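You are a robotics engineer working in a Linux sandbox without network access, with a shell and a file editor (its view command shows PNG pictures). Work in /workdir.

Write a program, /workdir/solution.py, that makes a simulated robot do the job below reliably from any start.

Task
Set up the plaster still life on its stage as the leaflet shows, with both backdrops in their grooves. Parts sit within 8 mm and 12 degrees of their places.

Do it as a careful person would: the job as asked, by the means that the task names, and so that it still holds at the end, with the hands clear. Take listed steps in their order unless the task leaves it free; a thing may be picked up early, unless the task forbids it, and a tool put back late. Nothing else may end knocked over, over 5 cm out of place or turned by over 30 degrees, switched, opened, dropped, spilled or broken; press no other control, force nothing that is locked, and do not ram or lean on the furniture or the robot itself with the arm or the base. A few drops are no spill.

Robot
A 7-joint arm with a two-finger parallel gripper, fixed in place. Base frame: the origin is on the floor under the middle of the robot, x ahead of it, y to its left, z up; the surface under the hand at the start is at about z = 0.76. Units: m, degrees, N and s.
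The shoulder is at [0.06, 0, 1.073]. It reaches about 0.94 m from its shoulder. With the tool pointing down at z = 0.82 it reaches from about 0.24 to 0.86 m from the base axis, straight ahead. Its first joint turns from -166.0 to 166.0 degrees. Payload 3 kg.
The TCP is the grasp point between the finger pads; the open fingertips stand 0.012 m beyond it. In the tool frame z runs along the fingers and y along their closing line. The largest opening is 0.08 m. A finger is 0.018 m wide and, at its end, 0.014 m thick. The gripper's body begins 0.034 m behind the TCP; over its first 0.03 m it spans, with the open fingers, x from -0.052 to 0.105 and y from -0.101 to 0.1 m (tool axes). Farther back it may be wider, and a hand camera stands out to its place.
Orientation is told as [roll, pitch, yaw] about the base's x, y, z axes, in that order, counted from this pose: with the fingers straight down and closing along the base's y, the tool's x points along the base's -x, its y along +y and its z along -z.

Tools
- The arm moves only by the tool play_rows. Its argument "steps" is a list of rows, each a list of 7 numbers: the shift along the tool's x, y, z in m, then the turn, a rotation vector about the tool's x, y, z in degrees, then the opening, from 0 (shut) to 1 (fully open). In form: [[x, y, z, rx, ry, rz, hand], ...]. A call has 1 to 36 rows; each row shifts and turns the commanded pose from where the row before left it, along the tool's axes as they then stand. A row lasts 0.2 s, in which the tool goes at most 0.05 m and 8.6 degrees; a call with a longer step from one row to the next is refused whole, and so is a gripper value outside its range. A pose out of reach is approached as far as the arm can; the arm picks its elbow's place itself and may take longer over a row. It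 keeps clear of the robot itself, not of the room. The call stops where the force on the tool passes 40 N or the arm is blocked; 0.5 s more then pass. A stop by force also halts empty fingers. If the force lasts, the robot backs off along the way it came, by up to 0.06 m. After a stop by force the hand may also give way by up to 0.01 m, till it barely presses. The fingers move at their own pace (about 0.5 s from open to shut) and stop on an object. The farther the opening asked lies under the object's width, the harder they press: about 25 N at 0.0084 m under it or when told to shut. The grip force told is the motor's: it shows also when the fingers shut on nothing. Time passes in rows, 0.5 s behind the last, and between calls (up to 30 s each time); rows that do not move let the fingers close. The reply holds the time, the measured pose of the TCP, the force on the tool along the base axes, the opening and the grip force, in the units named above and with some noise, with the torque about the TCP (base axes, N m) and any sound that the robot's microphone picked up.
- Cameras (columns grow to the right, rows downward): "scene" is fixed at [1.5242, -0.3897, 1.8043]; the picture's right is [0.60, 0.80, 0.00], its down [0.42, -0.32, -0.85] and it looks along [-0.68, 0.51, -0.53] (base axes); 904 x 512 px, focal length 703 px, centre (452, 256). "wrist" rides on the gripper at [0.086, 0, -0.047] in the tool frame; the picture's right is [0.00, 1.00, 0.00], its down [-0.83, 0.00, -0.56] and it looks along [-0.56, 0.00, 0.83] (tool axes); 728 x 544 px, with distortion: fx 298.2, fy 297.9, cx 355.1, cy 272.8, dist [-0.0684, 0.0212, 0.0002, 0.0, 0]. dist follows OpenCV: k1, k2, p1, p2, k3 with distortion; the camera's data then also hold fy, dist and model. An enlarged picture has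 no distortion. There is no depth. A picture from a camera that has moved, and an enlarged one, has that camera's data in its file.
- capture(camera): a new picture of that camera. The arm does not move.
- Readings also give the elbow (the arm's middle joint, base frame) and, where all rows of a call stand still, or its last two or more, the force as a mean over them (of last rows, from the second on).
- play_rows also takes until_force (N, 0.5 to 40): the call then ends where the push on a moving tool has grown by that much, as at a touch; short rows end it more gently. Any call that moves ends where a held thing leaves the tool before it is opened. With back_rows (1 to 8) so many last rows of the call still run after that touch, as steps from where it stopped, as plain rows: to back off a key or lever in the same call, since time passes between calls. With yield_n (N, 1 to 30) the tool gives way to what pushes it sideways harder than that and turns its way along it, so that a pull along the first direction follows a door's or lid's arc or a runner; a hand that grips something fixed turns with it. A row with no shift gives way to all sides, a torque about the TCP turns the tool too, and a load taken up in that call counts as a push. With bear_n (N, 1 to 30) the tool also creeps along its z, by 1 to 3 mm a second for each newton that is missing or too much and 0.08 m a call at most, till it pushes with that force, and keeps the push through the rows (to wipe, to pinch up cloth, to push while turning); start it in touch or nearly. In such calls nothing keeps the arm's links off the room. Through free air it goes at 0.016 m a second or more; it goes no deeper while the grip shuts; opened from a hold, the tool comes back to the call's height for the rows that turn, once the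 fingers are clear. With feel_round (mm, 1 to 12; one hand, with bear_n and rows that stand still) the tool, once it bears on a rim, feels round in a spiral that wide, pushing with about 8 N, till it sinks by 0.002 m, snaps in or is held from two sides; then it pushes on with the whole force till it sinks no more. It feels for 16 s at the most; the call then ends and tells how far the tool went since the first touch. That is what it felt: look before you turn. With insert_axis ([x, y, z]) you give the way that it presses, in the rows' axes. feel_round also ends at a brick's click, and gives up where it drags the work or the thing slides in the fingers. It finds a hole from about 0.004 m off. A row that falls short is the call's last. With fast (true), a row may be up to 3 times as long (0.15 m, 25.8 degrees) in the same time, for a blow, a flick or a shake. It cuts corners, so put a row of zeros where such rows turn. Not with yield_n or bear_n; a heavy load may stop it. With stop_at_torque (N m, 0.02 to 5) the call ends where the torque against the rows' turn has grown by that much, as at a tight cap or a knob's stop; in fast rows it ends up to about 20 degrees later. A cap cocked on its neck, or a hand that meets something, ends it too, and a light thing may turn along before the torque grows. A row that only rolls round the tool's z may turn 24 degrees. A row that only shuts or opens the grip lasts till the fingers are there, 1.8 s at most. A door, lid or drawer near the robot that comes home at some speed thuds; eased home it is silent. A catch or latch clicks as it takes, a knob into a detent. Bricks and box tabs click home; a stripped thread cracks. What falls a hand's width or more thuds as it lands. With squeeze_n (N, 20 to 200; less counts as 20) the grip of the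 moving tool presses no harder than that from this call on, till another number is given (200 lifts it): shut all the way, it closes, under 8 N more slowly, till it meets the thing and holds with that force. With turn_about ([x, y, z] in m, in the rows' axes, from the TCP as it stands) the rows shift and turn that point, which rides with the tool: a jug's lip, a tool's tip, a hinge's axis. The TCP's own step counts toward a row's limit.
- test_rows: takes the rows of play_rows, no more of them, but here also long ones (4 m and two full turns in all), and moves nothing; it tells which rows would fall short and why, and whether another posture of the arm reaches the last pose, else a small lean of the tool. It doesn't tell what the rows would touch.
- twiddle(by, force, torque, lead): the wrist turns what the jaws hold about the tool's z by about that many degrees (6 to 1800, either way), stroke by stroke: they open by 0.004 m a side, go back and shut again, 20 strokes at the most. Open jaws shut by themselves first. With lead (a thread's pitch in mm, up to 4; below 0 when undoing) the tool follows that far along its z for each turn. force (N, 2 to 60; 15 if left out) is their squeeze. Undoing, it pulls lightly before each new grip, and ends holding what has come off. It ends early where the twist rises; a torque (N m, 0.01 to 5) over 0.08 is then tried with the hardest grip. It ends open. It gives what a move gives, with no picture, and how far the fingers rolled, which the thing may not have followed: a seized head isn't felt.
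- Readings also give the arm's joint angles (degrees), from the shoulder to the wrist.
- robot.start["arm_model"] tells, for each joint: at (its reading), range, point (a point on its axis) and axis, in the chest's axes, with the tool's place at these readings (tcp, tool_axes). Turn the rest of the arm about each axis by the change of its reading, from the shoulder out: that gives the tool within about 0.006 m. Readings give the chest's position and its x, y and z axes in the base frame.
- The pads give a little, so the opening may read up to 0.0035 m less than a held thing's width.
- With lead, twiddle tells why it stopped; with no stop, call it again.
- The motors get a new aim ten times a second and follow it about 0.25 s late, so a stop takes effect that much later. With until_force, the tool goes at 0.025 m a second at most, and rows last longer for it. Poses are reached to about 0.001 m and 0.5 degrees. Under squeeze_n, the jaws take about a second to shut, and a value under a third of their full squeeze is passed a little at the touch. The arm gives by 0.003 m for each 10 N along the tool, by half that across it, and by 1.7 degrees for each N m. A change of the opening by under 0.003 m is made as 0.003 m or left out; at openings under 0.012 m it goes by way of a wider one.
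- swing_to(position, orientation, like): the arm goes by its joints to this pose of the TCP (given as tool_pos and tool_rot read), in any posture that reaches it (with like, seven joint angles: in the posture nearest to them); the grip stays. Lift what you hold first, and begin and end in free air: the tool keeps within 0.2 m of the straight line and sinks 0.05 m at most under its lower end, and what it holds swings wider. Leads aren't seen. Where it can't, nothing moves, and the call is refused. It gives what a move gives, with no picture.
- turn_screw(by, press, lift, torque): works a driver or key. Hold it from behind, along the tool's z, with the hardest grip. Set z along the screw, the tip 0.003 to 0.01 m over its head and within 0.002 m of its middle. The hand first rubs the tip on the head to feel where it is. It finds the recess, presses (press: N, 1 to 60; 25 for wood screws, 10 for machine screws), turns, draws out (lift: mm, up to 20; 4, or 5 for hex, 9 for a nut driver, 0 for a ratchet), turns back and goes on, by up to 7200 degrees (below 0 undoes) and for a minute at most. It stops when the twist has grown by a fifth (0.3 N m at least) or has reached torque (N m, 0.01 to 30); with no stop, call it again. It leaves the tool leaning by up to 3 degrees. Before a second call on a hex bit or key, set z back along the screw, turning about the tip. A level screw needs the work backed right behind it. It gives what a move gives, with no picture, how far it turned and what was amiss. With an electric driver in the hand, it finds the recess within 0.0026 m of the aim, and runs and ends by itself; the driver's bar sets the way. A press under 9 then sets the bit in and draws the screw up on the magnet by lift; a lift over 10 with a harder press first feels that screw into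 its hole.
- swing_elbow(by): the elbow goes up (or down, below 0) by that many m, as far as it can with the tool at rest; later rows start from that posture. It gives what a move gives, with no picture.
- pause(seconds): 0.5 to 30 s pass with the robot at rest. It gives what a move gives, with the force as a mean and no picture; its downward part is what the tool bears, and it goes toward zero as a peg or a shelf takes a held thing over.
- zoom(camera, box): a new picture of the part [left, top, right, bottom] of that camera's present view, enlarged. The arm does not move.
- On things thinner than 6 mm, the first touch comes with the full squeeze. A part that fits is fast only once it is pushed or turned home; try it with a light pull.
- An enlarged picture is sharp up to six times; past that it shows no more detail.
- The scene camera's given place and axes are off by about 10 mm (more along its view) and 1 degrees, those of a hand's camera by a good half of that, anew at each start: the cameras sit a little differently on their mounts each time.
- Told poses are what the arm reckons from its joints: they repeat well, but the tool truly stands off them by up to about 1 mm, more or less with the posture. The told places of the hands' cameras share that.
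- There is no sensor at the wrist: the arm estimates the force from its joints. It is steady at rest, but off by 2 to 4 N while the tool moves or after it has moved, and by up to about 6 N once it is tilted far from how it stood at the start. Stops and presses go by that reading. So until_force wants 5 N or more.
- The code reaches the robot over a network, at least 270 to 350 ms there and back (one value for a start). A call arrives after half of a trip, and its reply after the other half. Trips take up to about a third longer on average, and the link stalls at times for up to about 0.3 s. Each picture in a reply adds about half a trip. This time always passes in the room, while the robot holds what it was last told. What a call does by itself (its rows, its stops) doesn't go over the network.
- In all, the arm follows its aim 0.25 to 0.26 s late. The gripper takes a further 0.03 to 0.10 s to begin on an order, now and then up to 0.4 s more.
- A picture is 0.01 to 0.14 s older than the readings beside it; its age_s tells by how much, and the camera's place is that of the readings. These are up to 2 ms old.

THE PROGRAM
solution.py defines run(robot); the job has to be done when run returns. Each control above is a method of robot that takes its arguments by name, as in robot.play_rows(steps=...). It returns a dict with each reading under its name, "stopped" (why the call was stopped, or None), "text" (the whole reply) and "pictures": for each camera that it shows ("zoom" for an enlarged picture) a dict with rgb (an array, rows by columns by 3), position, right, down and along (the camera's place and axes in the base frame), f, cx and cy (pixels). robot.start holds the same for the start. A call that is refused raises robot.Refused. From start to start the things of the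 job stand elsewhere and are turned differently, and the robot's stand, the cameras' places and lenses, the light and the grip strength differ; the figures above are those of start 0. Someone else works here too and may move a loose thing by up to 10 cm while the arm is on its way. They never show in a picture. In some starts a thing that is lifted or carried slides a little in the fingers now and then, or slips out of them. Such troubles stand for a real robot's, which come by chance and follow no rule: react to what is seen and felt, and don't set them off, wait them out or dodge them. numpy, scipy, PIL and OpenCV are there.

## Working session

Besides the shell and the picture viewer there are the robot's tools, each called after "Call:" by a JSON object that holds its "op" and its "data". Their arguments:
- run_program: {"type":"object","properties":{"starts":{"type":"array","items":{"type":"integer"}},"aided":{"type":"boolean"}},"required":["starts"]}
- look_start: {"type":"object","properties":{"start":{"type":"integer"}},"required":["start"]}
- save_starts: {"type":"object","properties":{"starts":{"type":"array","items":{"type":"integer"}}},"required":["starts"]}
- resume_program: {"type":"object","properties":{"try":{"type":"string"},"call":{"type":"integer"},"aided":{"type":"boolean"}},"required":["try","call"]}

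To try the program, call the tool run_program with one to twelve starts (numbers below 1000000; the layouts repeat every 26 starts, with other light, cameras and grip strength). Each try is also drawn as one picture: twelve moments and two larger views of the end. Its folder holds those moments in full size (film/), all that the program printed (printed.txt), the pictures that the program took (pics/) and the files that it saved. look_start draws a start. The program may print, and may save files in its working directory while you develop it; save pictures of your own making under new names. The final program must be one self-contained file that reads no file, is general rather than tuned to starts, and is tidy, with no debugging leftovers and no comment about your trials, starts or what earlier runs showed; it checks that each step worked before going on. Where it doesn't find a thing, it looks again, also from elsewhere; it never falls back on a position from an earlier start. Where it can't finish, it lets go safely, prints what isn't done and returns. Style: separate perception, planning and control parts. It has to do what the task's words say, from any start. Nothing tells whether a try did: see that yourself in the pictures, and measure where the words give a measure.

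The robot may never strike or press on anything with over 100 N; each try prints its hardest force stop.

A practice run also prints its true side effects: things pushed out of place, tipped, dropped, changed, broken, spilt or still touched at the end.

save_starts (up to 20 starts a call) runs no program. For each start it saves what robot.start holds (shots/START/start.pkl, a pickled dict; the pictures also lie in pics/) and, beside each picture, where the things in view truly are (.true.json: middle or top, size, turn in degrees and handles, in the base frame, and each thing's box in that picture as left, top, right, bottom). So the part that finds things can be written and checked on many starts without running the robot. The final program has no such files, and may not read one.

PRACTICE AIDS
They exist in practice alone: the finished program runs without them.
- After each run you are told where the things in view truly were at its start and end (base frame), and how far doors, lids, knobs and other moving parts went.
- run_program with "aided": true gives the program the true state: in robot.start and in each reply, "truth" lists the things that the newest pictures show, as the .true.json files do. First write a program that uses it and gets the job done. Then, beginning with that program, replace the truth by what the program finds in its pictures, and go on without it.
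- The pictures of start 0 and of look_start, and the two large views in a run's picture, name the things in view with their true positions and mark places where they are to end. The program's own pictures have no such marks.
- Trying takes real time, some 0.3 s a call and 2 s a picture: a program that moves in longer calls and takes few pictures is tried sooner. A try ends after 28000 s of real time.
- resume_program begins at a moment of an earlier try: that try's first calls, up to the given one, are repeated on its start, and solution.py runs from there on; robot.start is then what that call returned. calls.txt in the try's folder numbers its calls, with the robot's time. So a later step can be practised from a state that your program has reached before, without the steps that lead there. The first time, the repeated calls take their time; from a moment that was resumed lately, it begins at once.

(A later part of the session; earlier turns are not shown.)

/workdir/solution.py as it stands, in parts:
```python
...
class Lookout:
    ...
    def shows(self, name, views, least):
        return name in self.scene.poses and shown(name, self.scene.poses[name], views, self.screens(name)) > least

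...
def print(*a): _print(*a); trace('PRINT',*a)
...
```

```bash
cd /workdir; cat src/60_arm.py src/70_lookout.py
```

```text
# ======================================================================================
# Control: the arm
# ======================================================================================

ROWS_PER_CALL = 36
BRISK, STEADY, SLOW, CREEP = 0.036, 0.02, 0.008, 0.0012
DEGREES_PER_METRE = 220.0
GUARD_FORCE, TOUCH_FORCE = 11.0, 6.0


class Setback(Exception):
    """A step did not go as planned."""


class NoView(Setback):
    """The camera can't be brought to see a place."""


class Impasse(Exception):
    """The job can't be finished."""


def tool_pose(reply):
    return pose(Rotation.from_euler("xyz", reply["tool_rot"], degrees=True).as_matrix() @ DOWN, reply["tool_pos"])


def paced(start, path, step):
    """Poses along the path, one for each row, that speed up to the step and slow down again."""
    path = np.concatenate([start[None], np.reshape(path, (-1, 4, 4))])
    distance, angle = pose_gap(path[:-1], path[1:])
    along = np.concatenate([[0], np.cumsum(np.maximum(distance, angle / DEGREES_PER_METRE) + 1e-9)])
    n = int(np.ceil(along[-1] / step)) + 2 * (along[-1] > SLOW)
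    speeds = np.minimum(np.minimum(np.arange(1, n + 1), np.arange(n, 0, -1)), 2)
    marks = np.minimum(np.cumsum(speeds) / speeds.sum() * along[-1], along[-1])
    return pose(Slerp(along, Rotation.from_matrix(path[:, :3, :3]))(marks).as_matrix(),
                np.stack([np.interp(marks, along, p) for p in path[:, :3, 3].T], 1))


class Arm:
    """Moves the tool through poses in the base frame, and keeps the latest readings."""

    def __init__(self, robot):
        self.robot = robot
        self.hand = 1.0
        self._note(robot.start)

    def _note(self, reply):
        self.reply = reply
        self.tool, self.joints = tool_pose(reply), unmirrored(np.array(reply["joint angles"], float))
        self.opening, self.force = reply["finger_gap"], np.array(reply["ft_force"], float)

    def play(self, poses, **options):
        """One row for each pose; gives the reason if the arm was stopped on the way."""
        steps = inverse(np.concatenate([self.tool[None], poses[:-1]])) @ poses
        turns = Rotation.from_matrix(steps[:, :3, :3]).as_rotvec(degrees=True)
        rows = np.column_stack([steps[:, :3, 3], turns, np.full(len(steps), self.hand)]).tolist()
        for first in range(0, len(rows), ROWS_PER_CALL):
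            try:
                self._note(self.robot.play_rows(steps=rows[first:first + ROWS_PER_CALL], **options))
            except self.robot.Refused as refusal:
                return str(refusal)
            if self.reply["stopped"]:
                return self.reply["stopped"]
        return None

    def follow(self, legs, step, **options):
        """Goes along the legs of a way, with one step or one for each leg; gives the reason if it was stopped."""
        poses = [self.tool[None]]
        for leg, leg_step in zip(legs, np.resize(step, len(legs))):
            poses.append(paced(poses[-1][-1], leg, leg_step))
        return self.play(np.concatenate(poses[1:]), **options)

    def move(self, legs, step, **options):
        """Goes along a way that should be free."""
        stopped = self.follow(legs, step, **options)
        if stopped:
            raise Setback(f"the arm was stopped: {stopped}")

    def settle(self, T, distance=0.0006, angle=0.15):
        """Goes the last bit to a pose, till the readings agree with it."""
        for _ in range(2):
            if np.all(np.array(pose_gap(self.tool, T)) < [distance, angle]):
                return
            self.play(np.concatenate([paced(self.tool, T, SLOW), [T, T]]))

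    def set_opening(self, opening):
        hand = float(np.clip(opening / FULL_OPENING, 0, 1))
        if hand != self.hand:
            self.hand = hand
            self.play(np.array([self.tool] * 3))

    def loosen(self, opening, T):
        """Opens the fingers while going to a pose close by."""
        self.hand = opening / FULL_OPENING
        self.play(np.concatenate([self.tool[None], paced(self.tool, T, 0.004), [T, T]]), until_force=2 * GUARD_FORCE)

    def lower(self, level, beyond):
        """Goes straight down, slowly near the level, till something is touched or it is that far below the level.

        Tells whether something was touched."""
        for _ in range(2):
            here = self.tool[2, 3]
            legs = [shifted(self.tool, (min(z, here) - here) * UP) for z in (level + 0.008, level - beyond)]
            touched = self.follow(legs, [2 * CREEP, CREEP], until_force=TOUCH_FORCE)
            if not touched or self.tool[2, 3] < level + 0.004:
                break
        return bool(touched)


class Eyes:
    """Takes pictures with the hand camera."""

    def __init__(self, robot, arm):
        self.robot, self.arm = robot, arm
        self.camera = Camera(robot.start["pictures"]["wrist"], arm.tool)

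    def wide(self):
        picture = self.robot.capture(camera="wrist")["pictures"]["wrist"]
        return View(picture, self.camera, self.arm.tool, self.arm.opening)

    def close(self, points, border=0.01):
        """An enlarged picture that takes in the points, as far as they are in view."""
        camera = self.camera
        local = apply(inverse(self.arm.tool @ camera.mount @ camera.error), points)
        depth = np.maximum(local[:, 2:], 0.01)
        pixels, margin = camera.centre + camera.f * local[:, :2] / depth, camera.f * border / depth
        low = np.clip((pixels - margin).min(0), 0, camera.size)
        high = np.clip((pixels + margin).max(0), 0, camera.size)
        size = camera.size * np.clip(((high - low) / camera.size).max(), 1 / 5, 0.99)
        corner = np.clip((low + high - size) / 2, 0, camera.size - size)
        box = [int(value) for value in (*corner, *(corner + size))]
        picture = self.robot.zoom(camera="wrist", box=box)["pictures"]["zoom"]
        return View(picture, camera, self.arm.tool, self.arm.opening)


class Mover:
    """Takes the hand, and what it holds, along free routes."""

    def __init__(self, arm, navigator):
        self.arm, self.navigator, self.scene = arm, navigator, navigator.scene

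    def _try_to_go(self, goal, q_near, stop_above=False):
        q_goal = self.navigator.kinematics.solve(goal, q_near)[0][0]
        legs = self.navigator.route(self.arm.tool, self.arm.joints, goal, q_goal, self.navigator.load(self.arm.opening))
        if legs is not None:
            self.arm.move(legs[:2] if stop_above else legs, [STEADY, STEADY if self.scene.held else BRISK, STEADY])
        return legs is not None

    def go(self, stance, height, stop_above=False):
        """Goes to a height above a stance, or only to where the way down to it begins."""
        if not self._try_to_go(shifted(stance.tool, height * way_out(stance.tool)), stance.joints, stop_above):
            raise Setback("there is no free route")

    def face(self, camera, target, sights, distance, roll=None):
        """Brings the camera to look at the target; tells whether that could be done."""
        load = self.navigator.load(self.arm.opening)
        stances = self.navigator.viewpoints(camera, target, sights, distance, self.arm.joints, load, roll)
        return any(self._try_to_go(stance.tool, stance.joints) for stance in islice(stances, 3))

    def slide(self, T, step=SLOW):
        """Goes straight to a pose near the things, and gives up if it meets anything."""
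        self.arm.move([between(self.arm.tool, T, 0.01, 5)], step, until_force=GUARD_FORCE)

    def rise(self, height):
        self.arm.follow([shifted(self.arm.tool, height * way_out(self.arm.tool))], SLOW)


# ======================================================================================
# Looking about: keeps the scene up to date
# ======================================================================================

# The support that a fit must have for the thing to count as seen.
SUPPORT = {"stage": 0.34, "board": 0.33, "leaflet": 0.22, **dict.fromkeys(BACKDROPS, 0.35), **dict.fromkeys(PARTS, 0.43)}
STAGED_SUPPORT = {"cube": 0.3, "cone": 0.31, "tube": 0.4, "ball": 0.42, "prism": 0.42}

# How the camera leans (outward, sideways), how far off it is and how the wrist is turned.
CALIBRATION_VIEWS = ((0.9, 0.0, 0.45, 0), (0.55, 0.45, 0.36, 70), (0.5, -0.45, 0.36, -80),
                     (0.1, 0.0, 0.3, -170), (0.3, 0.4, 0.3, -120))


class Lookout:
    """Moves the camera about, and puts what it finds into the scene."""

    def __init__(self, eyes, mover):
        self.eyes, self.mover, self.camera = eyes, mover, eyes.camera
        self.navigator, self.scene = mover.navigator, mover.scene

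    def points_of(self, name):
        points = SHAPES[name].points
        return apply(self.scene.poses[name], points[::len(points) // 40])

    def screens(self, *without):
        screens, held = self.scene.screens(without), self.scene.held
        return screens + SCREENS[held.name].moved(self.mover.arm.tool @ held.pose) if held else screens

    # ---------------------------------------------------------------- taking pictures

    def views_of(self, points, count, distance, border, earlier, without=(), normal=None):
        """Enlarged pictures of the points, from sides unlike the earlier lines of sight; those are added to."""
        views, target = [], points.mean(0)
        for _ in range(count):
            sights = self.navigator.open_sights(points, distance, self.scene.screens(without), earlier, normal)
            if self.mover.face(self.camera, target, sights, distance):
                views.append(self.eyes.close(points, border))
                earlier.append(unit(target - views[-1].eye))
        if not views:
            raise NoView("there is no place to look from")
        return views

    def views_round(self, centre, radius, count, earlier):
        """Pictures of the table round a point."""
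        points = np.append(centre[:2], BOARD_TOP) + np.vstack([ring(radius, 0.02, 12), ring(radius / 2, 0.02, 8)])
        views = self.views_of(points, count, 0.22 + 0.8 * radius, 0.0, earlier)
        self.note_table(views)
        return views

    def overviews(self, azimuths):
        """Wide pictures from high up, toward each of these sides in turn."""
        for azimuth in azimuths:
            target = 0.62 * turn(UP, azimuth) @ EX + TABLE * UP
            if self.mover.face(self.camera, target, self.navigator.sights_about(target, 0.25, 0), 0.66, roll=0):
                yield self.eyes.wide()

    def note_table(self, views):
        scene, things = self.scene, self.scene.solids()[1:]
        for view in views:
            near = np.linalg.norm(TABLE_CELLS - view.eye, axis=1) < 1.0
            scene.times_seen[near] += view.sees(TABLE_CELLS[near], things)
            scene.times_bare[near] += shows_cloth(view, TABLE_CELLS[near])
        scene.bare |= (scene.times_bare > 0) | (things.distance(TABLE_CELLS) < 0.002)

    # ---------------------------------------------------------------- the first look

    def survey(self):
        """Finds the stage, the leaflet, the cast board and the things on it, and calibrates the camera."""
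        views = []
        for view in self.overviews((75, 30, 52, 0, -45, 120, -95, 160)):
            views.append(view)
            if len(views) > 1 and self.find_layout(views):
                break
        else:
            raise Impasse("the stage, the cast board and the leaflet were not all found")
        self.calibrate()
        self.scene.put("leaflet", find_leaflet(views)[0])
        self.scene.move_base("board", find_base("board", BACKDROPS, views)[0])
        self.note_table(views)
        self.look_round(self.scene.poses["board"][:3, 3], 0.3, 4)

    def find_layout(self, views):
        """Whether the views, of a camera not yet calibrated, show the stage, the leaflet and the cast board."""
        gauge_colours(self.camera, views[0])
        stage, _ = find_base("stage", (), views)
        support = max(best_fit(OUTLINES["stage"], stage @ jolts(0.01), [view], COARSE[1:], FREE[[0, 1, 2, 5]])[1]
                      for view in views)
        trace("overview stage", support)
        if support < SUPPORT["stage"]:
            return False
        gauge_colours_on_stage(self.camera, stage, views)
        (leaflet, leaflet_support), (board, board_support) = find_leaflet(views), find_base("board", BACKDROPS, views)
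        trace("overview", leaflet_support, board_support)
        if leaflet_support < SUPPORT["leaflet"] or board_support < SUPPORT["board"] / 3:
            return False
        self.scene.poses.update(stage=stage, leaflet=leaflet, board=board)
        self.scene.poses.update({name: self.scene.slots(name)[1] for name in BACKDROPS})
        return True

    def calibrate(self):
        for _ in range(3):
            stage, views = self.scene.poses["stage"], []
            for out, side, distance, roll in CALIBRATION_VIEWS:
                sights = self.navigator.sights_about(stage[:3, 3], out, side)
                if self.mover.face(self.camera, stage[:3, 3], sights, distance, roll):
                    views.append(self.eyes.close(self.points_of("stage"), 0.02))
            stage, support = calibrate(self.camera, stage, views)
            trace("calibration", support, len(views), self.camera.error[:3, 3] * 1000)
            if support > 0.55:
                self.scene.put("stage", stage)
                gauge_colours_on_stage(self.camera, stage, views)
                self.note_table(views)
                return
            self.camera.error = np.eye(4)
            self.scene.put("stage", find_base("stage", (), list(self.overviews((70, 45, 20))), near=stage)[0])
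        raise Impasse("the camera could not be calibrated")

    # ---------------------------------------------------------------- following the things

    def plate_screens(self, name):
        """What may hide a backdrop's edges: its foot may be down in a groove."""
        return sum((BASES[base].moved(self.scene.poses[base]) for base in BASES), self.screens(name))

    def fit_loose(self, name, guesses, views):
        stage, solids = self.scene.poses["stage"], self.scene.solids([name])
        return fit_loose_backdrop(name, guesses, stage, views, self.screens(name), solids)

    def fit(self, name, views):
        """The pose of a thing that should be near where it was, and its support as a share of what it needs."""
        T, screens, needed = self.scene.poses[name], self.screens(name), SUPPORT[name]
        if name in BASES:
            T, support = follow_base(name, T, views, screens)
        elif name in BACKDROPS and self.scene.slot_of(name) is not None:
            T, support = fit_in_slot(name, self.scene.slot_of(name), views, self.plate_screens(name))
        elif name in BACKDROPS:
            T, support = self.fit_loose(name, T @ jolts(0.006), views)
        elif self.scene.staged(name) is not None:
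            T, support = follow_staged_part(name, self.scene.staged(name), views, screens)
            needed = STAGED_SUPPORT[name]
        else:
            freedom = FREE if len(views) > 1 else ON_LEVEL
            T, support = follow_part(name, T, views, screens, self.scene.solids([name]), freedom)
        return T, support / needed

    def follow(self, name, views, least=1.0):
        """Measures a thing anew; tells whether it is there, and else puts its place in doubt."""
        T, share = self.fit(name, views)
        old = self.scene.poses[name]
        trace("follow", name, len(views), share, (T - old)[:3, 3] * 1000, misplacement(name, T, old)[1] if name in PLACES else pose_gap(T, old)[1])
        if share < least:
            self.scene.doubted.add(name)
        elif name in BASES:
            self.scene.move_base(name, T)
        else:
            self.scene.put(name, T)
        return self.scene.knows(name)

    def shows(self, name, views, least):
        return name in self.scene.poses and shown(name, self.scene.poses[name], views, self.screens(name)) > least

    def views_needed(self, name):
        """How many views' worth of its edges it takes to measure a thing."""
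        if name in BACKDROPS:
            return 1.5
        bears = any(below == name and self.scene.knows(above) and self.scene.staged(above) is not None
                    for above, below in RESTS_ON.items())
        return 0.7 if bears else 1.2

    def review(self, views, names, bases=tuple(BASES)):
        """Measures the stage, the cast board and the named things, if the views show them; gives those borne out."""
        for base in bases:
            if self.shows(base, views, 0.9) and not self.follow(base, views):
                self.search_base(base)
        return [name for name in names if self.shows(name, views, self.views_needed(name)) and self.follow(name, views)]

    def confirm(self, name):
        """Checks a thing from where the hand is, and if in doubt from elsewhere; tells whether it is where it was.

        If so, the hand ends where it began."""
        before, arm = self.scene.poses[name], self.mover.arm
        views, here = [self.eyes.close(self.points_of(name), 0.02)], Stance(0.0, arm.tool, arm.joints, None)
        least_shown, least_share = (0.3, 1.0) if name in BASES else (0.6, 0.75)
        if not self.shows(name, views, least_shown) or self.follow(name, views, least_share):
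            return True
        (self.search_base if name in BASES else self.examine)(name)
        if pose_gap(before, self.scene.poses[name])[0] > 0.004:
            return False
        self.mover.go(here, 0.0)
        return True

    def examine(self, name):
        """Measures a backdrop or a part from close by, and looks for it if it isn't where it was."""
        earlier = []
        for _ in range(4):
            if name not in self.scene.poses or (name in BACKDROPS and name in self.scene.doubted):
                self.hunt(name)
            T = self.scene.poses[name]
            distance, normal = (0.36, T[:3, 1]) if name in BACKDROPS else (0.27, None)
            views = self.views_of(self.points_of(name), 2, distance, 0.07, earlier, [name], normal)
            neighbours = [other for other in PARTS
                          if other != name and self.scene.knows(other) and self.scene.staged(other) is None]
            if name in self.review(views, [name] + neighbours):
                return
            if name in PARTS:
                self.search_parts(views, T[:3, 3], 0.12, 3)
            if not self.scene.knows(name):
                self.hunt(name)
        raise Setback(f"the {name} could not be made out")

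    # ---------------------------------------------------------------- searching

    def search_base(self, base):
        """Looks for the stage or the cast board round where it was, then all over."""
        old = self.scene.poses[base]
        riders = self.scene.riders(base)
        for attempt in range(3):
            views = self.views_round(old[:3, 3], 0.26, 2 + attempt, []) if attempt < 2 else list(self.overviews((75, 40, 5)))
            standing = [name for name in riders if name in BACKDROPS]
            T, support = find_base(base, standing, views, self.screens(*riders), near=old)
            trace("search", base, support, (T - old)[:2, 3] * 1000)
            if support > 0.7 * SUPPORT[base]:
                self.scene.move_base(base, T)
                self.follow(base, views, 0.0)
                return
        raise Impasse(f"the {base} was not found")

    def search_parts(self, views, centre, radius, extra_spots):
        """Finds in the views the parts whose places are not known."""
        held = self.scene.held.name if self.scene.held else None
        missing = {name for name in PARTS if not self.scene.knows(name) and name != held}
        if not missing:
            return
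        spots = plaster_spots(views, centre, radius, self.screens(), self.scene.solids())
        for spot in spots[self.scene.table_margin(spots) > -0.02][:len(missing) + extra_spots]:
            if missing and self.scene.screens(["leaflet"]).distance(spot) > 0.005:
                name, T, support = identify_part(spot, views, self.screens(), self.scene.solids())
                trace("spot", name, support, T[:3, 3])
                if support > SUPPORT[name] + (0 if name in missing else 0.12) and name != held:
                    self.scene.put(name, T)
                    missing.discard(name)

    def search_backdrop(self, name, views, centre, radius):
        """Looks for a backdrop in both of its grooves, and then wherever it may have fallen."""
        screens = self.plate_screens(name)
        fits = [fit_in_slot(name, slot, views, screens) for slot in self.scene.slots(name)
                if shown(name, slot, views, screens) > 1.0]
        guesses = loose_backdrop_guesses(name, views, centre, radius, screens)
        guesses = guesses[self.scene.table_margin(guesses[:, :3, 3]) > -0.03][:60]
        if len(guesses):
            T, support = self.fit_loose(name, guesses, views)
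            fits.append((T, 0.8 * support))
        T, support = max(fits, key=lambda fit: fit[1], default=(None, 0.0))
        trace("loose", name, [round(f[1], 2) for f in fits], T is not None and (T[:3, 3], angle_between(T[:3, 1], UP)))
        if support > SUPPORT[name]:
            self.scene.put(name, T)

    def look_round(self, centre, radius, count, earlier=None):
        """Checks all that is round a point, and finds what is missing there."""
        views = self.views_round(centre, radius, count, [] if earlier is None else earlier)
        self.review(views, BACKDROPS)
        for name in self.scene.doubted & set(BACKDROPS):
            self.search_backdrop(name, views, centre, radius)
        self.review(views, PARTS, bases=())
        self.search_parts(views, centre, 1.2 * radius, 8)

    def look_back(self, point):
        """After a setback with the hand at this point: checks the stage or the cast board, whichever is nearer."""
        base = min(BASES, key=lambda base: np.linalg.norm(self.scene.poses[base][:3, 3] - point))
        self.mover.arm.set_opening(FULL_OPENING)
        with suppress(NoView):
            self.look_round(self.scene.poses[base][:3, 3], 0.25, 3)

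    def hunt(self, name):
        """Looks for a thing round where it was, then round the board, the stage and the leaflet."""
        board, stage, leaflet = (self.scene.poses[thing][:3, 3] for thing in ("board", "stage", "leaflet"))
        areas = [(self.scene.poses[name][:3, 3], 0.17 if name in PARTS else 0.24)] if name in self.scene.poses else []
        areas += [(stage, 0.23), (board, 0.26), ((board + stage) / 2, 0.18), (leaflet, 0.24),
                  (1.5 * board - 0.5 * stage, 0.18), (1.7 * stage - 0.7 * board, 0.26)]
        earlier = [[] for _ in areas]
        for k in list(range(len(areas))) * 2:
            with suppress(NoView):
                self.look_round(*areas[k], 3, earlier[k])
            if self.scene.knows(name):
                return
        raise Impasse(f"the {name} was not found")

    def inspect(self):
        """Looks over the whole stage, and closely at whatever that doesn't bear out."""
        points = np.vstack([self.points_of(name) for name in PARTS])
        views = self.views_of(points, 3, 0.36, 0.09, [], PARTS)
        borne_out = self.review(views, PLACES)
        for name in PLACES:
            if name not in borne_out:
                self.examine(name)
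```

```bash
cd /workdir; cat src/80_job.py
```

```text
# ======================================================================================
# Control: handling the things
# ======================================================================================

CARRY_HOVER = 0.045
BESIDE_GROOVE = 0.008
MOST_SLIDE = 0.005
LOOSE_OPENING = 0.01
PULL_PRESS, PULL_FORCE = 0.006, 25.0

# How far to the side of a groove, and how far short of its end, a backdrop's corner is aimed at each try.
GROOVE_TRIES = ((0.0, 0.006), (0.002, 0.014), (-0.002, 0.026), (0.004, 0.038), (-0.004, 0.038))

# How far a corner is pressed on, and drawn to either side, to find a groove that it has missed.
SWEEPS = ((0.0015, 0.004), (0.0025, 0.0065))


class Hands:
    """Takes things, carries them, sets them down and pushes them."""

    def __init__(self, mover, planner, lookout):
        self.arm, self.mover, self.planner, self.lookout, self.scene = mover.arm, mover, planner, lookout, mover.scene

    def check_base(self, T):
        """Makes sure of the stage or the cast board if the pose is on it; tells whether it was where it had been."""
        return all(self.lookout.confirm(base) for base in BASES if self.scene.is_over(base, T))

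    def take(self, name, plan):
        """Goes above a thing, checks that it is still there, grips it, checks the grip and lifts it."""
        grasp, grip = plan.grasp, inverse(plan.pick.place) @ plan.pick.tool
        self.arm.set_opening(grasp.span + 2 * FINGER_ROOM)
        self.mover.go(plan.pick, HOVER)
        if not (self.lookout.confirm(name) if name in PARTS else self.check_base(plan.pick.place)):
            raise Setback(f"the {name} is not where it was")
        alike = self.scene.poses[name] @ SYMMETRIES[name]
        tool = alike[np.argmin(pose_gap(alike, plan.pick.place)[1])] @ grip
        self.mover.slide(shifted(tool, 0.045 * way_out(tool)))
        self.mover.slide(tool)
        self.arm.settle(tool)
        off = inverse(self.arm.tool) @ tool
        self.arm.set_opening(0.0)
        trace("grip", name, self.arm.opening, grasp.width, self.arm.force)
        if abs(self.arm.opening - grasp.width) > 0.006 or self.arm.opening < 0.002:
            self.scene.doubted.add(name)
            raise Setback(f"the fingers did not close on the {name} as expected")
        self.scene.held = Held(name, pose(None, off[:3, 3] * [1, 0, 1]) @ inverse(grasp.tool), grasp)
        del self.scene.poses[name]
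        self.arm.move([shifted(self.arm.tool, 0.016 * UP), shifted(self.arm.tool, CARRY_HOVER * UP)], [0.004, SLOW])

    def pry(self, name, plan):
        """Slides a finger under the rim of a fallen backdrop, grips it there and raises it."""
        self.arm.set_opening(plan.opening)
        self.mover.go(plan, HOVER)
        self.mover.slide(plan.tool)
        self.scene.doubted.add(name)
        self.arm.move([plan.scoop[0], plan.scoop], 0.003, until_force=GUARD_FORCE)
        self.arm.set_opening(0.0)
        trace("hook", self.arm.opening, self.arm.force)
        self.scene.held = Held(name, inverse(plan.grasp.tool), plan.grasp)
        del self.scene.poses[name]
        self.arm.move([plan.hoist], 0.004)
        trace("pried", self.arm.opening, self.arm.force)
        self.check_hold()

    def holds(self):
        return self.scene.held is not None and self.arm.opening > max(0.002, 0.4 * self.scene.held.grasp.width)

    def check_hold(self):
        if not self.holds():
            raise Setback(f"the {self.scene.held.name} slipped out of the fingers")

    def release(self, T):
        """Lets go of the held thing, which should be at this pose."""
        name, _, grasp = self.scene.held
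        self.scene.held = None
        self.scene.put(name, T)
        self.arm.set_opening(max(self.arm.opening, grasp.span) + 2 * RELEASE_ROOM)
        self.mover.rise(HOVER)

    def anchored(self, T):
        """A function that gives this pose anew when the stage or the cast board under it has been measured anew."""
        for base in BASES:
            if self.scene.is_over(base, T):
                local = inverse(self.scene.poses[base]) @ T
                return lambda: self.scene.poses[base] @ local
        return lambda: T

    def carry_to(self, target):
        """Brings the held thing above its target, checking that on the way; gives the tool's pose at the target."""
        name, held, grasp = self.scene.held
        grasp = grasp._replace(tool=inverse(held))
        for _ in range(3):
            around = self.planner.surroundings()
            stance = self.planner.stance(name, only(target()), grasp, RELEASE_ROOM, around, q_now=self.arm.joints)
            if stance is None:
                raise Setback(f"the {name} can't be set down as it is held")
            trace("carry", stance.cost, tilt_of(stance.tool), stance.joints[3])
            grip = inverse(stance.place) @ stance.tool
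            for stop_above in (True, False):
                self.mover.go(stance._replace(tool=target() @ grip), CARRY_HOVER, stop_above)
                self.check_hold()
                arrived = pose_gap(target() @ grip, self.arm.tool)[0] < CARRY_HOVER + 0.005
                if not self.check_base(target()):
                    break
                if arrived:
                    return target() @ grip
        raise Setback(f"the place for the {name} could not be made sure of")

    def set_down(self, target):
        """Lowers the held part till it stands on something, and lets go."""
        name = self.scene.held.name
        tool = self.carry_to(target)
        self.mover.slide(shifted(tool, 0.035 * UP), 0.004)
        self.arm.settle(shifted(tool, 0.035 * UP))
        touched = self.arm.lower(tool[2, 3], 0.009)
        trace("set down", (self.arm.tool - tool)[:3, 3] * 1000, self.arm.force, touched)
        self.check_hold()
        if not touched:
            self.scene.doubted.update({RESTS_ON.get(name)} & set(self.scene.poses))
            raise Setback(f"there was nothing to set the {name} on")
        self.release(target())

    def insert(self, slot):
        """Sets the held backdrop into a groove, and lets go.

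        One corner goes in first and is slid to the groove's end; then the other one is swung down."""
        name = self.scene.held.name
        for aside, run_up in GROOVE_TRIES:
            seated = shifted(self.carry_to(slot), aside * slot()[:3, 1])
            along, tipped = self.planner.lead_in(slot(), seated, self.arm.joints, run_up)
            short = shifted(tipped, -run_up * along)
            top = self.touch_beside(slot(), short)
            if top is not None and top > GROOVE_DEPTH + MOST_SLIDE:
                self.regrip(slot(), seated, top)
                top = self.touch_beside(slot(), short)
            if top is not None and self.dip(shifted(short, top * UP), slot()[:3, 1]):
                over = OVERRUN * along + (top - BITE) * UP
                self.arm.move([shifted(tipped, over), shifted(seated, over)], 0.003)
                floor = shifted(seated, OVERRUN / 2 * along + (top - GROOVE_DEPTH) * UP)
                self.arm.follow([floor, shifted(floor, -0.003 * UP)], CREEP, until_force=TOUCH_FORCE)
                trace("down", (inverse(slot()) @ self.arm.tool - inverse(slot()) @ floor)[:3, 3] * 1000, self.arm.force)
                self.check_hold()
                return self.release(slot())
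            self.arm.move([shifted(self.arm.tool, (seated[2, 3] + CARRY_HOVER - self.arm.tool[2, 3]) * UP)], SLOW)
        raise Setback(f"the {name} did not go into its groove")

    def touch_beside(self, slot, tool, height=CARRY_HOVER):
        """Touches down next to a groove, from this height; gives how far above the pose the tool then is, or None."""
        base = self.scene.poses["stage" if self.scene.is_over("stage", slot) else "board"]
        inward = slot[:3, 1] * np.sign((base - slot)[:3, 3] @ slot[:3, 1])
        self.mover.slide(shifted(tool, BESIDE_GROOVE * inward + height * UP), 0.004)
        touched = self.arm.lower(tool[2, 3] + GROOVE_DEPTH, 0.015)
        self.check_hold()
        trace("beside", (self.arm.tool - tool)[2, 3] * 1000, touched)
        return (self.arm.tool - tool)[2, 3] if touched else None

    def regrip(self, slot, seated, top):
        """Squares up a backdrop that has slid down: lets it stand between the loosened fingers, and grips it anew."""
        top = self.touch_beside(slot, seated, top + 0.02)
        if top is not None:
            self.arm.loosen(LOOSE_OPENING, shifted(self.arm.tool, (GROOVE_DEPTH - top) * UP))
            self.arm.set_opening(0.0)
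            trace("regrip", (self.arm.tool - seated)[2, 3] * 1000, self.arm.opening, self.arm.force)
            self.check_hold()

    def dip(self, mouth, across):
        """Given the tool's pose with a corner at a groove's mouth: tells whether that could be lowered into it."""
        above, inside = shifted(mouth, 0.003 * UP), shifted(mouth, -BITE * UP)
        self.arm.move([shifted(self.arm.tool, 0.003 * UP), above], 0.004)
        self.arm.settle(above, 0.0004)
        for sweep in (*SWEEPS, None):
            self.arm.follow([inside], CREEP, until_force=TOUCH_FORCE)
            trace("dip", (self.arm.tool - mouth)[:3, 3] @ across * 1000, (self.arm.tool - mouth)[2, 3] * 1000, self.arm.force)
            self.check_hold()
            if self.arm.tool[2, 3] < inside[2, 3] + 0.002:
                return True
            if sweep:
                press, width = sweep
                self.arm.follow([shifted(mouth, side * width * across - press * UP) for side in (0, 1, -1, 0)], CREEP)
        return False

    def put(self, T):
        """Puts the held thing at this pose."""
        (self.insert if self.scene.held.name in BACKDROPS else self.set_down)(self.anchored(T))

    def shove(self, push):
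        """Lowers the fingertips beside a thing, pushes it, and draws back and up."""
        self.mover.slide(push.tool)
        self.arm.follow([push.end], 0.003, until_force=GUARD_FORCE)
        back = shifted(self.arm.tool, 0.006 * unit((push.tool - push.end)[:3, 3]))
        self.arm.move([back, shifted(back, HOVER * UP)], SLOW)

    def drag(self, pull):
        """Sets a fingertip's corner into a groove, draws the stage along by it, and rises."""
        way = (pull.end - pull.tool)[:3, 3]
        self.mover.slide(shifted(pull.tool, 0.02 * UP))
        if self.arm.lower(pull.tool[2, 3] - PULL_HOVER, 0.006):
            trace("hooked", (self.arm.tool - pull.tool)[2, 3] * 1000 + 5, self.arm.force)
            pressed = shifted(self.arm.tool, -PULL_PRESS * UP)
            stopped = self.arm.follow([pressed, shifted(pressed, way)], 0.003, until_force=PULL_FORCE)
            trace("drawn", stopped, self.arm.force)
        self.arm.move([shifted(self.arm.tool, HOVER * UP)], SLOW)

    def let_go(self):
        """After a setback: puts aside what the hand still holds, opens it and draws it up."""
        if self.holds():
            try:
                self.put_back()
            except Setback as setback:
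                print(f"Setback: {setback}.")
        if self.scene.held:
            name, held, _ = self.scene.held
            if self.holds():
                self.arm.lower(TABLE + 0.06, 0.05)
            T = self.arm.tool @ held
            self.release(pose(turn(UP, yaw_of(T)), np.append(T[:2, 3], BOARD_TOP + HALF_HEIGHT[name])))
            self.scene.doubted.add(name)
        else:
            if self.arm.hand == 0 and self.arm.opening > 0.002:
                self.arm.set_opening(self.arm.opening + 2 * FINGER_ROOM)
            if self.arm.tool[2, 3] < VIEWING_FLOOR + 0.03:
                self.mover.rise(HOVER)

    def put_back(self):
        name, held, grasp = self.scene.held
        self.mover.rise(0.03)
        rests = self.planner.rests(name)
        stance = self.planner.stance(name, rests, grasp._replace(tool=inverse(held)), RELEASE_ROOM, self.planner.surroundings())
        if stance is None and name in LYING:
            rests = self.planner.lying_rests(name)
            stance = self.planner.stance(name, rests, grasp._replace(tool=inverse(held)), RELEASE_ROOM, self.planner.surroundings())
        if stance is None:
            raise Setback(f"there is no place to put the {name} aside")
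        self.put(stance.place)


# ======================================================================================
# The job
# ======================================================================================

PLACE_DISTANCE, PLACE_ANGLE = 0.006, 9.0
STAGE_ALLOWANCE = 0.045
MOST_STEPS, MOST_SETBACKS, MOST_REPEATS = 40, 14, 4


class Job:
    """Sets up the still life, step by step as the leaflet shows."""

    def __init__(self, robot):
        kinematics = Kinematics(robot.start)
        self.scene, self.arm = Scene(), Arm(robot)
        self.planner = Planner(kinematics, self.scene)
        self.mover = Mover(self.arm, Navigator(kinematics, self.scene))
        self.lookout = Lookout(Eyes(robot, self.arm), self.mover)
        self.hands = Hands(self.mover, self.planner, self.lookout)
        self.stage_judged_at, self.stage_drawn_by = None, np.zeros(3)

    def in_place(self, name):
        """Whether a thing was in its place when it was last seen."""
        if name not in self.scene.poses or "stage" not in self.scene.poses:
            return False
        distance, angle = misplacement(name, self.scene.poses[name], self.scene.goal(name))
        if name in BACKDROPS:
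            return distance < 0.004 and angle < 1.0
        return distance < PLACE_DISTANCE and angle < PLACE_ANGLE

    def to_do(self):
        return [name for name in PLACES if not self.in_place(name) or name in self.scene.doubted]

    def run(self):
        """Works till all is seen to be in place, or till it has no more tries."""
        self.lookout.survey()
        setbacks, trouble_at = [], None
        for _ in range(MOST_STEPS):
            try:
                if trouble_at is not None:
                    self.lookout.look_back(trouble_at)
                    trouble_at = None
                if self.to_do():
                    self.step(self.to_do()[0])
                if not self.to_do():
                    self.lookout.inspect()
                if not self.to_do():
                    return
            except Setback as setback:
                print(f"Setback: {setback}.")
                setbacks.append(str(setback))
                trouble_at = self.arm.tool[:3, 3]
                self.hands.let_go()
                if len(setbacks) > MOST_SETBACKS or setbacks.count(setbacks[-1]) > MOST_REPEATS:
                    return

    def step(self, name):
        """One move toward a thing's being in its place."""
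        trace("STEP", name)
        for other in PLACES:
            may_be_covered = other in PARTS and any(self.scene.slot_of(plate) is None for plate in BACKDROPS)
            if not self.scene.knows(other) and not may_be_covered:
                self.lookout.examine(other)
        self.bring_stage_near()
        if self.in_place(name):
            return
        stranded = self.planner.stranded_by(name, self.to_do())
        if stranded:
            return self.move(stranded, Planner.way_aside)
        if name != "cube" or not self.cube_is_pushable():
            self.move(name, Planner.way_to_stage)
        if name == "cube" and self.cube_is_pushable():
            self.push_cube()

    def move(self, name, way, depth=0):
        """Moves a thing by a way of the planner's, after putting aside what hinders that."""
        for _ in range(3):
            self.arm.set_opening(FULL_OPENING)
            self.lookout.examine(name)
            plan = way(self.planner, name, self.arm.joints)
            if plan is not None:
                return self.carry_out(name, plan)
            hindrance = self.planner.hindrance(name, way) if depth < 2 else None
            trace("hindrance", name, hindrance)
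            if hindrance is None:
                break
            self.move(hindrance, Planner.way_aside, depth + 1)
            if hindrance == RESTS_ON.get(name):
                way = Planner.way_aside
        raise Setback(f"there is no way to move the {name}")

    def carry_out(self, name, plan):
        """Takes a thing to the plan's target, and checks where it ends."""
        trace("plan", name, self.scene.is_over("stage", plan.target), plan.cost, plan.grasp.tool[:3, 3] * 1000,
              tilt_of(plan.grasp.tool), type(plan).__name__, tilt_of((plan if isinstance(plan, Pry) else plan.pick).tool), angle_between(plan.target[:3, 2], UP))
        target = self.hands.anchored(plan.target)
        (self.hands.pry if isinstance(plan, Pry) else self.hands.take)(name, plan)
        self.hands.put(target())
        self.arm.set_opening(FULL_OPENING)
        self.lookout.examine(name)
        trace("placed", name, misplacement(name, self.scene.poses[name], target()))

    def bring_stage_near(self):
        """Draws the stage toward the robot while the steps to come would be out of easy reach."""
        first = self.scene.poses["stage"]
        if self.stage_judged_at is not None and pose_gap(first, self.stage_judged_at)[0] < 0.008:
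            return
        for _ in range(8):
            before = self.scene.poses["stage"]
            wish = self.planner.stage_wish(self.to_do(), STAGE_ALLOWANCE - np.linalg.norm(self.stage_drawn_by))
            trace("wish", wish)
            pull = None if wish is None else self.planner.stage_pull(pose(first[:3, :3], before[:3, 3] + wish))
            if pull is None:
                break
            trace("stage pull", pull.cost, (pull.end - pull.tool)[:3, 3] * 1000, tilt_of(pull.tool), pull.joints[3])
            self.arm.set_opening(pull.opening)
            self.mover.go(pull, HOVER)
            if self.hands.check_base(before):
                self.hands.drag(pull)
                self.lookout.search_base("stage")
                self.stage_drawn_by += (self.scene.poses["stage"] - before)[:3, 3]
        self.stage_judged_at = self.scene.poses["stage"]

    def cube_is_pushable(self):
        """Whether the cube stands on the stage, in line before its square."""
        goal, cube = self.scene.goal("cube"), self.scene.poses["cube"]
        side, short, height = apply(inverse(goal), cube[:3, 3])
        return (-0.11 < short < -0.002 and abs(side) < 0.005 - 0.3 * short and abs(height) < 0.006
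                and misplacement("cube", cube, goal)[1] < 25 and self.planner.room_at("cube", np.array([cube, goal])).min() > 0)

    def push_cube(self):
        """Slides the cube into the corner between the backdrops, where the hand has no room to hold it."""
        self.arm.set_opening(FULL_OPENING)
        for _ in range(4):
            goal, cube = self.scene.goal("cube"), self.scene.poses["cube"]
            if pose_gap(cube, goal)[0] > 0.03:
                goal = shifted(goal, -0.018 * goal[:3, 1])
            push = self.planner.cube_push(cube, goal, self.arm.joints)
            if not np.isfinite(push.cost):
                raise Setback("the cube can't be pushed to its place")
            self.mover.go(push, HOVER)
            if not (self.hands.check_base(goal) and self.lookout.confirm("cube")):
                raise Setback("the cube is not where it was")
            self.hands.shove(push)
            self.scene.put("cube", goal)
            self.lookout.examine("cube")
            trace("pushed", (inverse(self.scene.goal("cube")) @ self.scene.poses["cube"])[:3, 3] * 1000)
            if not self.cube_is_pushable():
                return


def run(robot):
    job = Job(robot)
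    try:
        job.run()
    except (Setback, Impasse) as reason:
        print(f"Gave up: {reason}.")
        with suppress(Setback, Impasse):
            job.hands.let_go()
    print("Not done: " + ", ".join(job.to_do()) + "." if job.to_do() else "The still life is set up.")
```

```bash
cd /workdir; cat dev/ed.py; cat > dev/final.py <<'EOF'
"""builds /workdir/solution.py from src: strips the trace statements"""
import ast,glob,re,collections
HEAD=open('/workdir/dev/final_head.py').read()
src=''.join(open(f).read() for f in sorted(glob.glob('/workdir/src/[1-8]*.py')))
lines=src.split('\n'); drop=set()
for n in ast.walk(ast.parse(src)):
    if isinstance(n,ast.Expr) and isinstance(n.value,ast.Call) and getattr(n.value.func,'id','')=='trace':
        drop|=set(range(n.lineno-1,n.end_lineno))
out=HEAD+'\n'.join(l for i,l in enumerate(lines) if i not in drop)
open('/workdir/dev/final_out.py','w').write(out)
tree=ast.parse(out)
for i,l in enumerate(out.split('\n'),1):
    if len(l)>120: print('LONG',i,len(l),l.strip())
    if l!=l.rstrip(): print('TRAIL',i)
words=collections.Counter(re.findall(r'[A-Za-z_]\w*',out))
loads=collections.Counter([n.id for n in ast.walk(tree) if isinstance(n,ast.Name) and isinstance(n.ctx,ast.Load)]+[n.attr for n in ast.walk(tree) if isinstance(n,ast.Attribute) and isinstance(n.ctx,ast.Load)])
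for n in ast.walk(tree):
    if isinstance(n,(ast.FunctionDef,ast.ClassDef)) and not loads[n.name] and not n.name.startswith('__'): print('UNUSED def',n.name)
    if isinstance(n,(ast.Import,ast.ImportFrom)):
        for a in n.names:
            if not loads[a.asname or a.name]: print('UNUSED import',a.name)
    if isinstance(n,ast.Attribute) and isinstance(n.ctx,ast.Store) and not loads[n.attr]: print('UNUSED attr',n.attr)
    if isinstance(n,ast.FunctionDef):
        ld={m.id for m in ast.walk(n) if isinstance(m,ast.Name) and isinstance(m.ctx,ast.Load)}
        for m in ast.walk(n):
            if isinstance(m,ast.Name) and isinstance(m.ctx,ast.Store) and m.id not in ld and m.id!='_': print('UNUSED local',n.name,m.id)
        for a in n.args.args:
            if a.arg not in ld and a.arg!='self': print('UNUSED arg',n.name,a.arg)
for st in tree.body:
    if isinstance(st,ast.Assign):
        for m in ast.walk(st):
            if isinstance(m,ast.Name) and isinstance(m.ctx,ast.Store) and not loads[m.id] and m.id!='_': print('UNUSED const',m.id)
print(len(out.split('\n')),'lines')
EOF
cat > dev/final_head.py <<'EOF'
"""Sets up the plaster still life on its stage, as the leaflet shows.

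The hand camera finds the stage, the leaflet, the cast board and the pieces by fitting their known
shapes to its pictures. The leaflet's steps are then taken in their order: the wide and the narrow
backdrop into their grooves, the cube, the tube, the cone on the cube, the ball on the tube, the prism.
Each step is checked by touch and by sight, and whatever has moved or slipped is looked for and fetched.

The parts of this file: geometry and shapes, perception, planning, control, and the job itself.
Lengths are in m and angles in degrees, unless said otherwise; poses are 4 x 4 matrices in the base frame.
"""

from collections import namedtuple
from contextlib import suppress
from copy import deepcopy
from functools import lru_cache
from itertools import islice, product

import cv2
import numpy as np
from scipy import ndimage
from scipy.sparse import csr_matrix
from scipy.spatial import ConvexHull
from scipy.spatial.transform import Rotation, Slerp
EOF
python dev/final.py
```

```text
def sub(f,a,b,n=1):
    s=open('/workdir/src/'+f).read(); assert s.count(a)>=1,(f,a); open('/workdir/src/'+f,'w').write(s.replace(a,b) if n==0 else s.replace(a,b,n))
def cut(f,a,b,new):
    s=open('/workdir/src/'+f).read(); i=s.index(a); j=s.index(b,i); open('/workdir/src/'+f,'w').write(s[:i]+new+s[j:])
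LONG 415 121 return np.maximum(plaster(warm, light), 0.7 * ramp(warm, 0.4, 0.28) * ramp(warm, -0.3, -0.2) * ramp(light, 0.3, 0.5))
LONG 432 122 "grey": lambda warm, light: ramp(unshaded(warm, light), 0.28, 0.16) * ramp(warm, -0.32, -0.2) * ramp(light, 2.3, 1.9),
LONG 759 121 for tip, rise, starts in ((0, 0, [0]), (cocked, 0.5, [-0.003, -0.012]), (-cocked, 0.5, [0.003, 0.012]), (0, 1, [0])):
LONG 1448 125 """The best pose of the tool that has this grasp on a thing at one of the places; None if none is under the bound."""
LONG 1487 123 places = Places(starts, 30 * (CUBE_RUN_UPS - CUBE_RUN_UPS[0]) + [self.cube_push(T, goal).cost for T in starts])
LONG 1806 129 costs += 100 * ramp(directions[:, 2], -0.85, -0.75) + 100 * ramp(directions @ self.kinematics.outward(target), 0.1, -0.5)
LONG 1815 121 k, farther, pitch, spin = grid(np.argsort(sights.costs)[:14], [0, 0.06, 0.14], [0, -14], np.arange(0, 360, 15)).T
LONG 2056 121 SUPPORT = {"stage": 0.34, "board": 0.33, "leaflet": 0.22, **dict.fromkeys(BACKDROPS, 0.35), **dict.fromkeys(PARTS, 0.43)}
LONG 2263 125 views = self.views_round(old[:3, 3], 0.26, 2 + attempt, []) if attempt < 2 else list(self.overviews((75, 40, 5)))
LONG 2556 128 stance = self.planner.stance(name, rests, grasp._replace(tool=inverse(held)), RELEASE_ROOM, self.planner.surroundings())
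LONG 2559 132 stance = self.planner.stance(name, rests, grasp._replace(tool=inverse(held)), RELEASE_ROOM, self.planner.surroundings())
LONG 2686 128 and misplacement("cube", cube, goal)[1] < 25 and self.planner.room_at("cube", np.array([cube, goal])).min() > 0)
UNUSED local search_level score
UNUSED local search_level score
UNUSED def tool_then
UNUSED local follow old
UNUSED local drag stopped
UNUSED attr force
UNUSED const EZ
2717 lines
```

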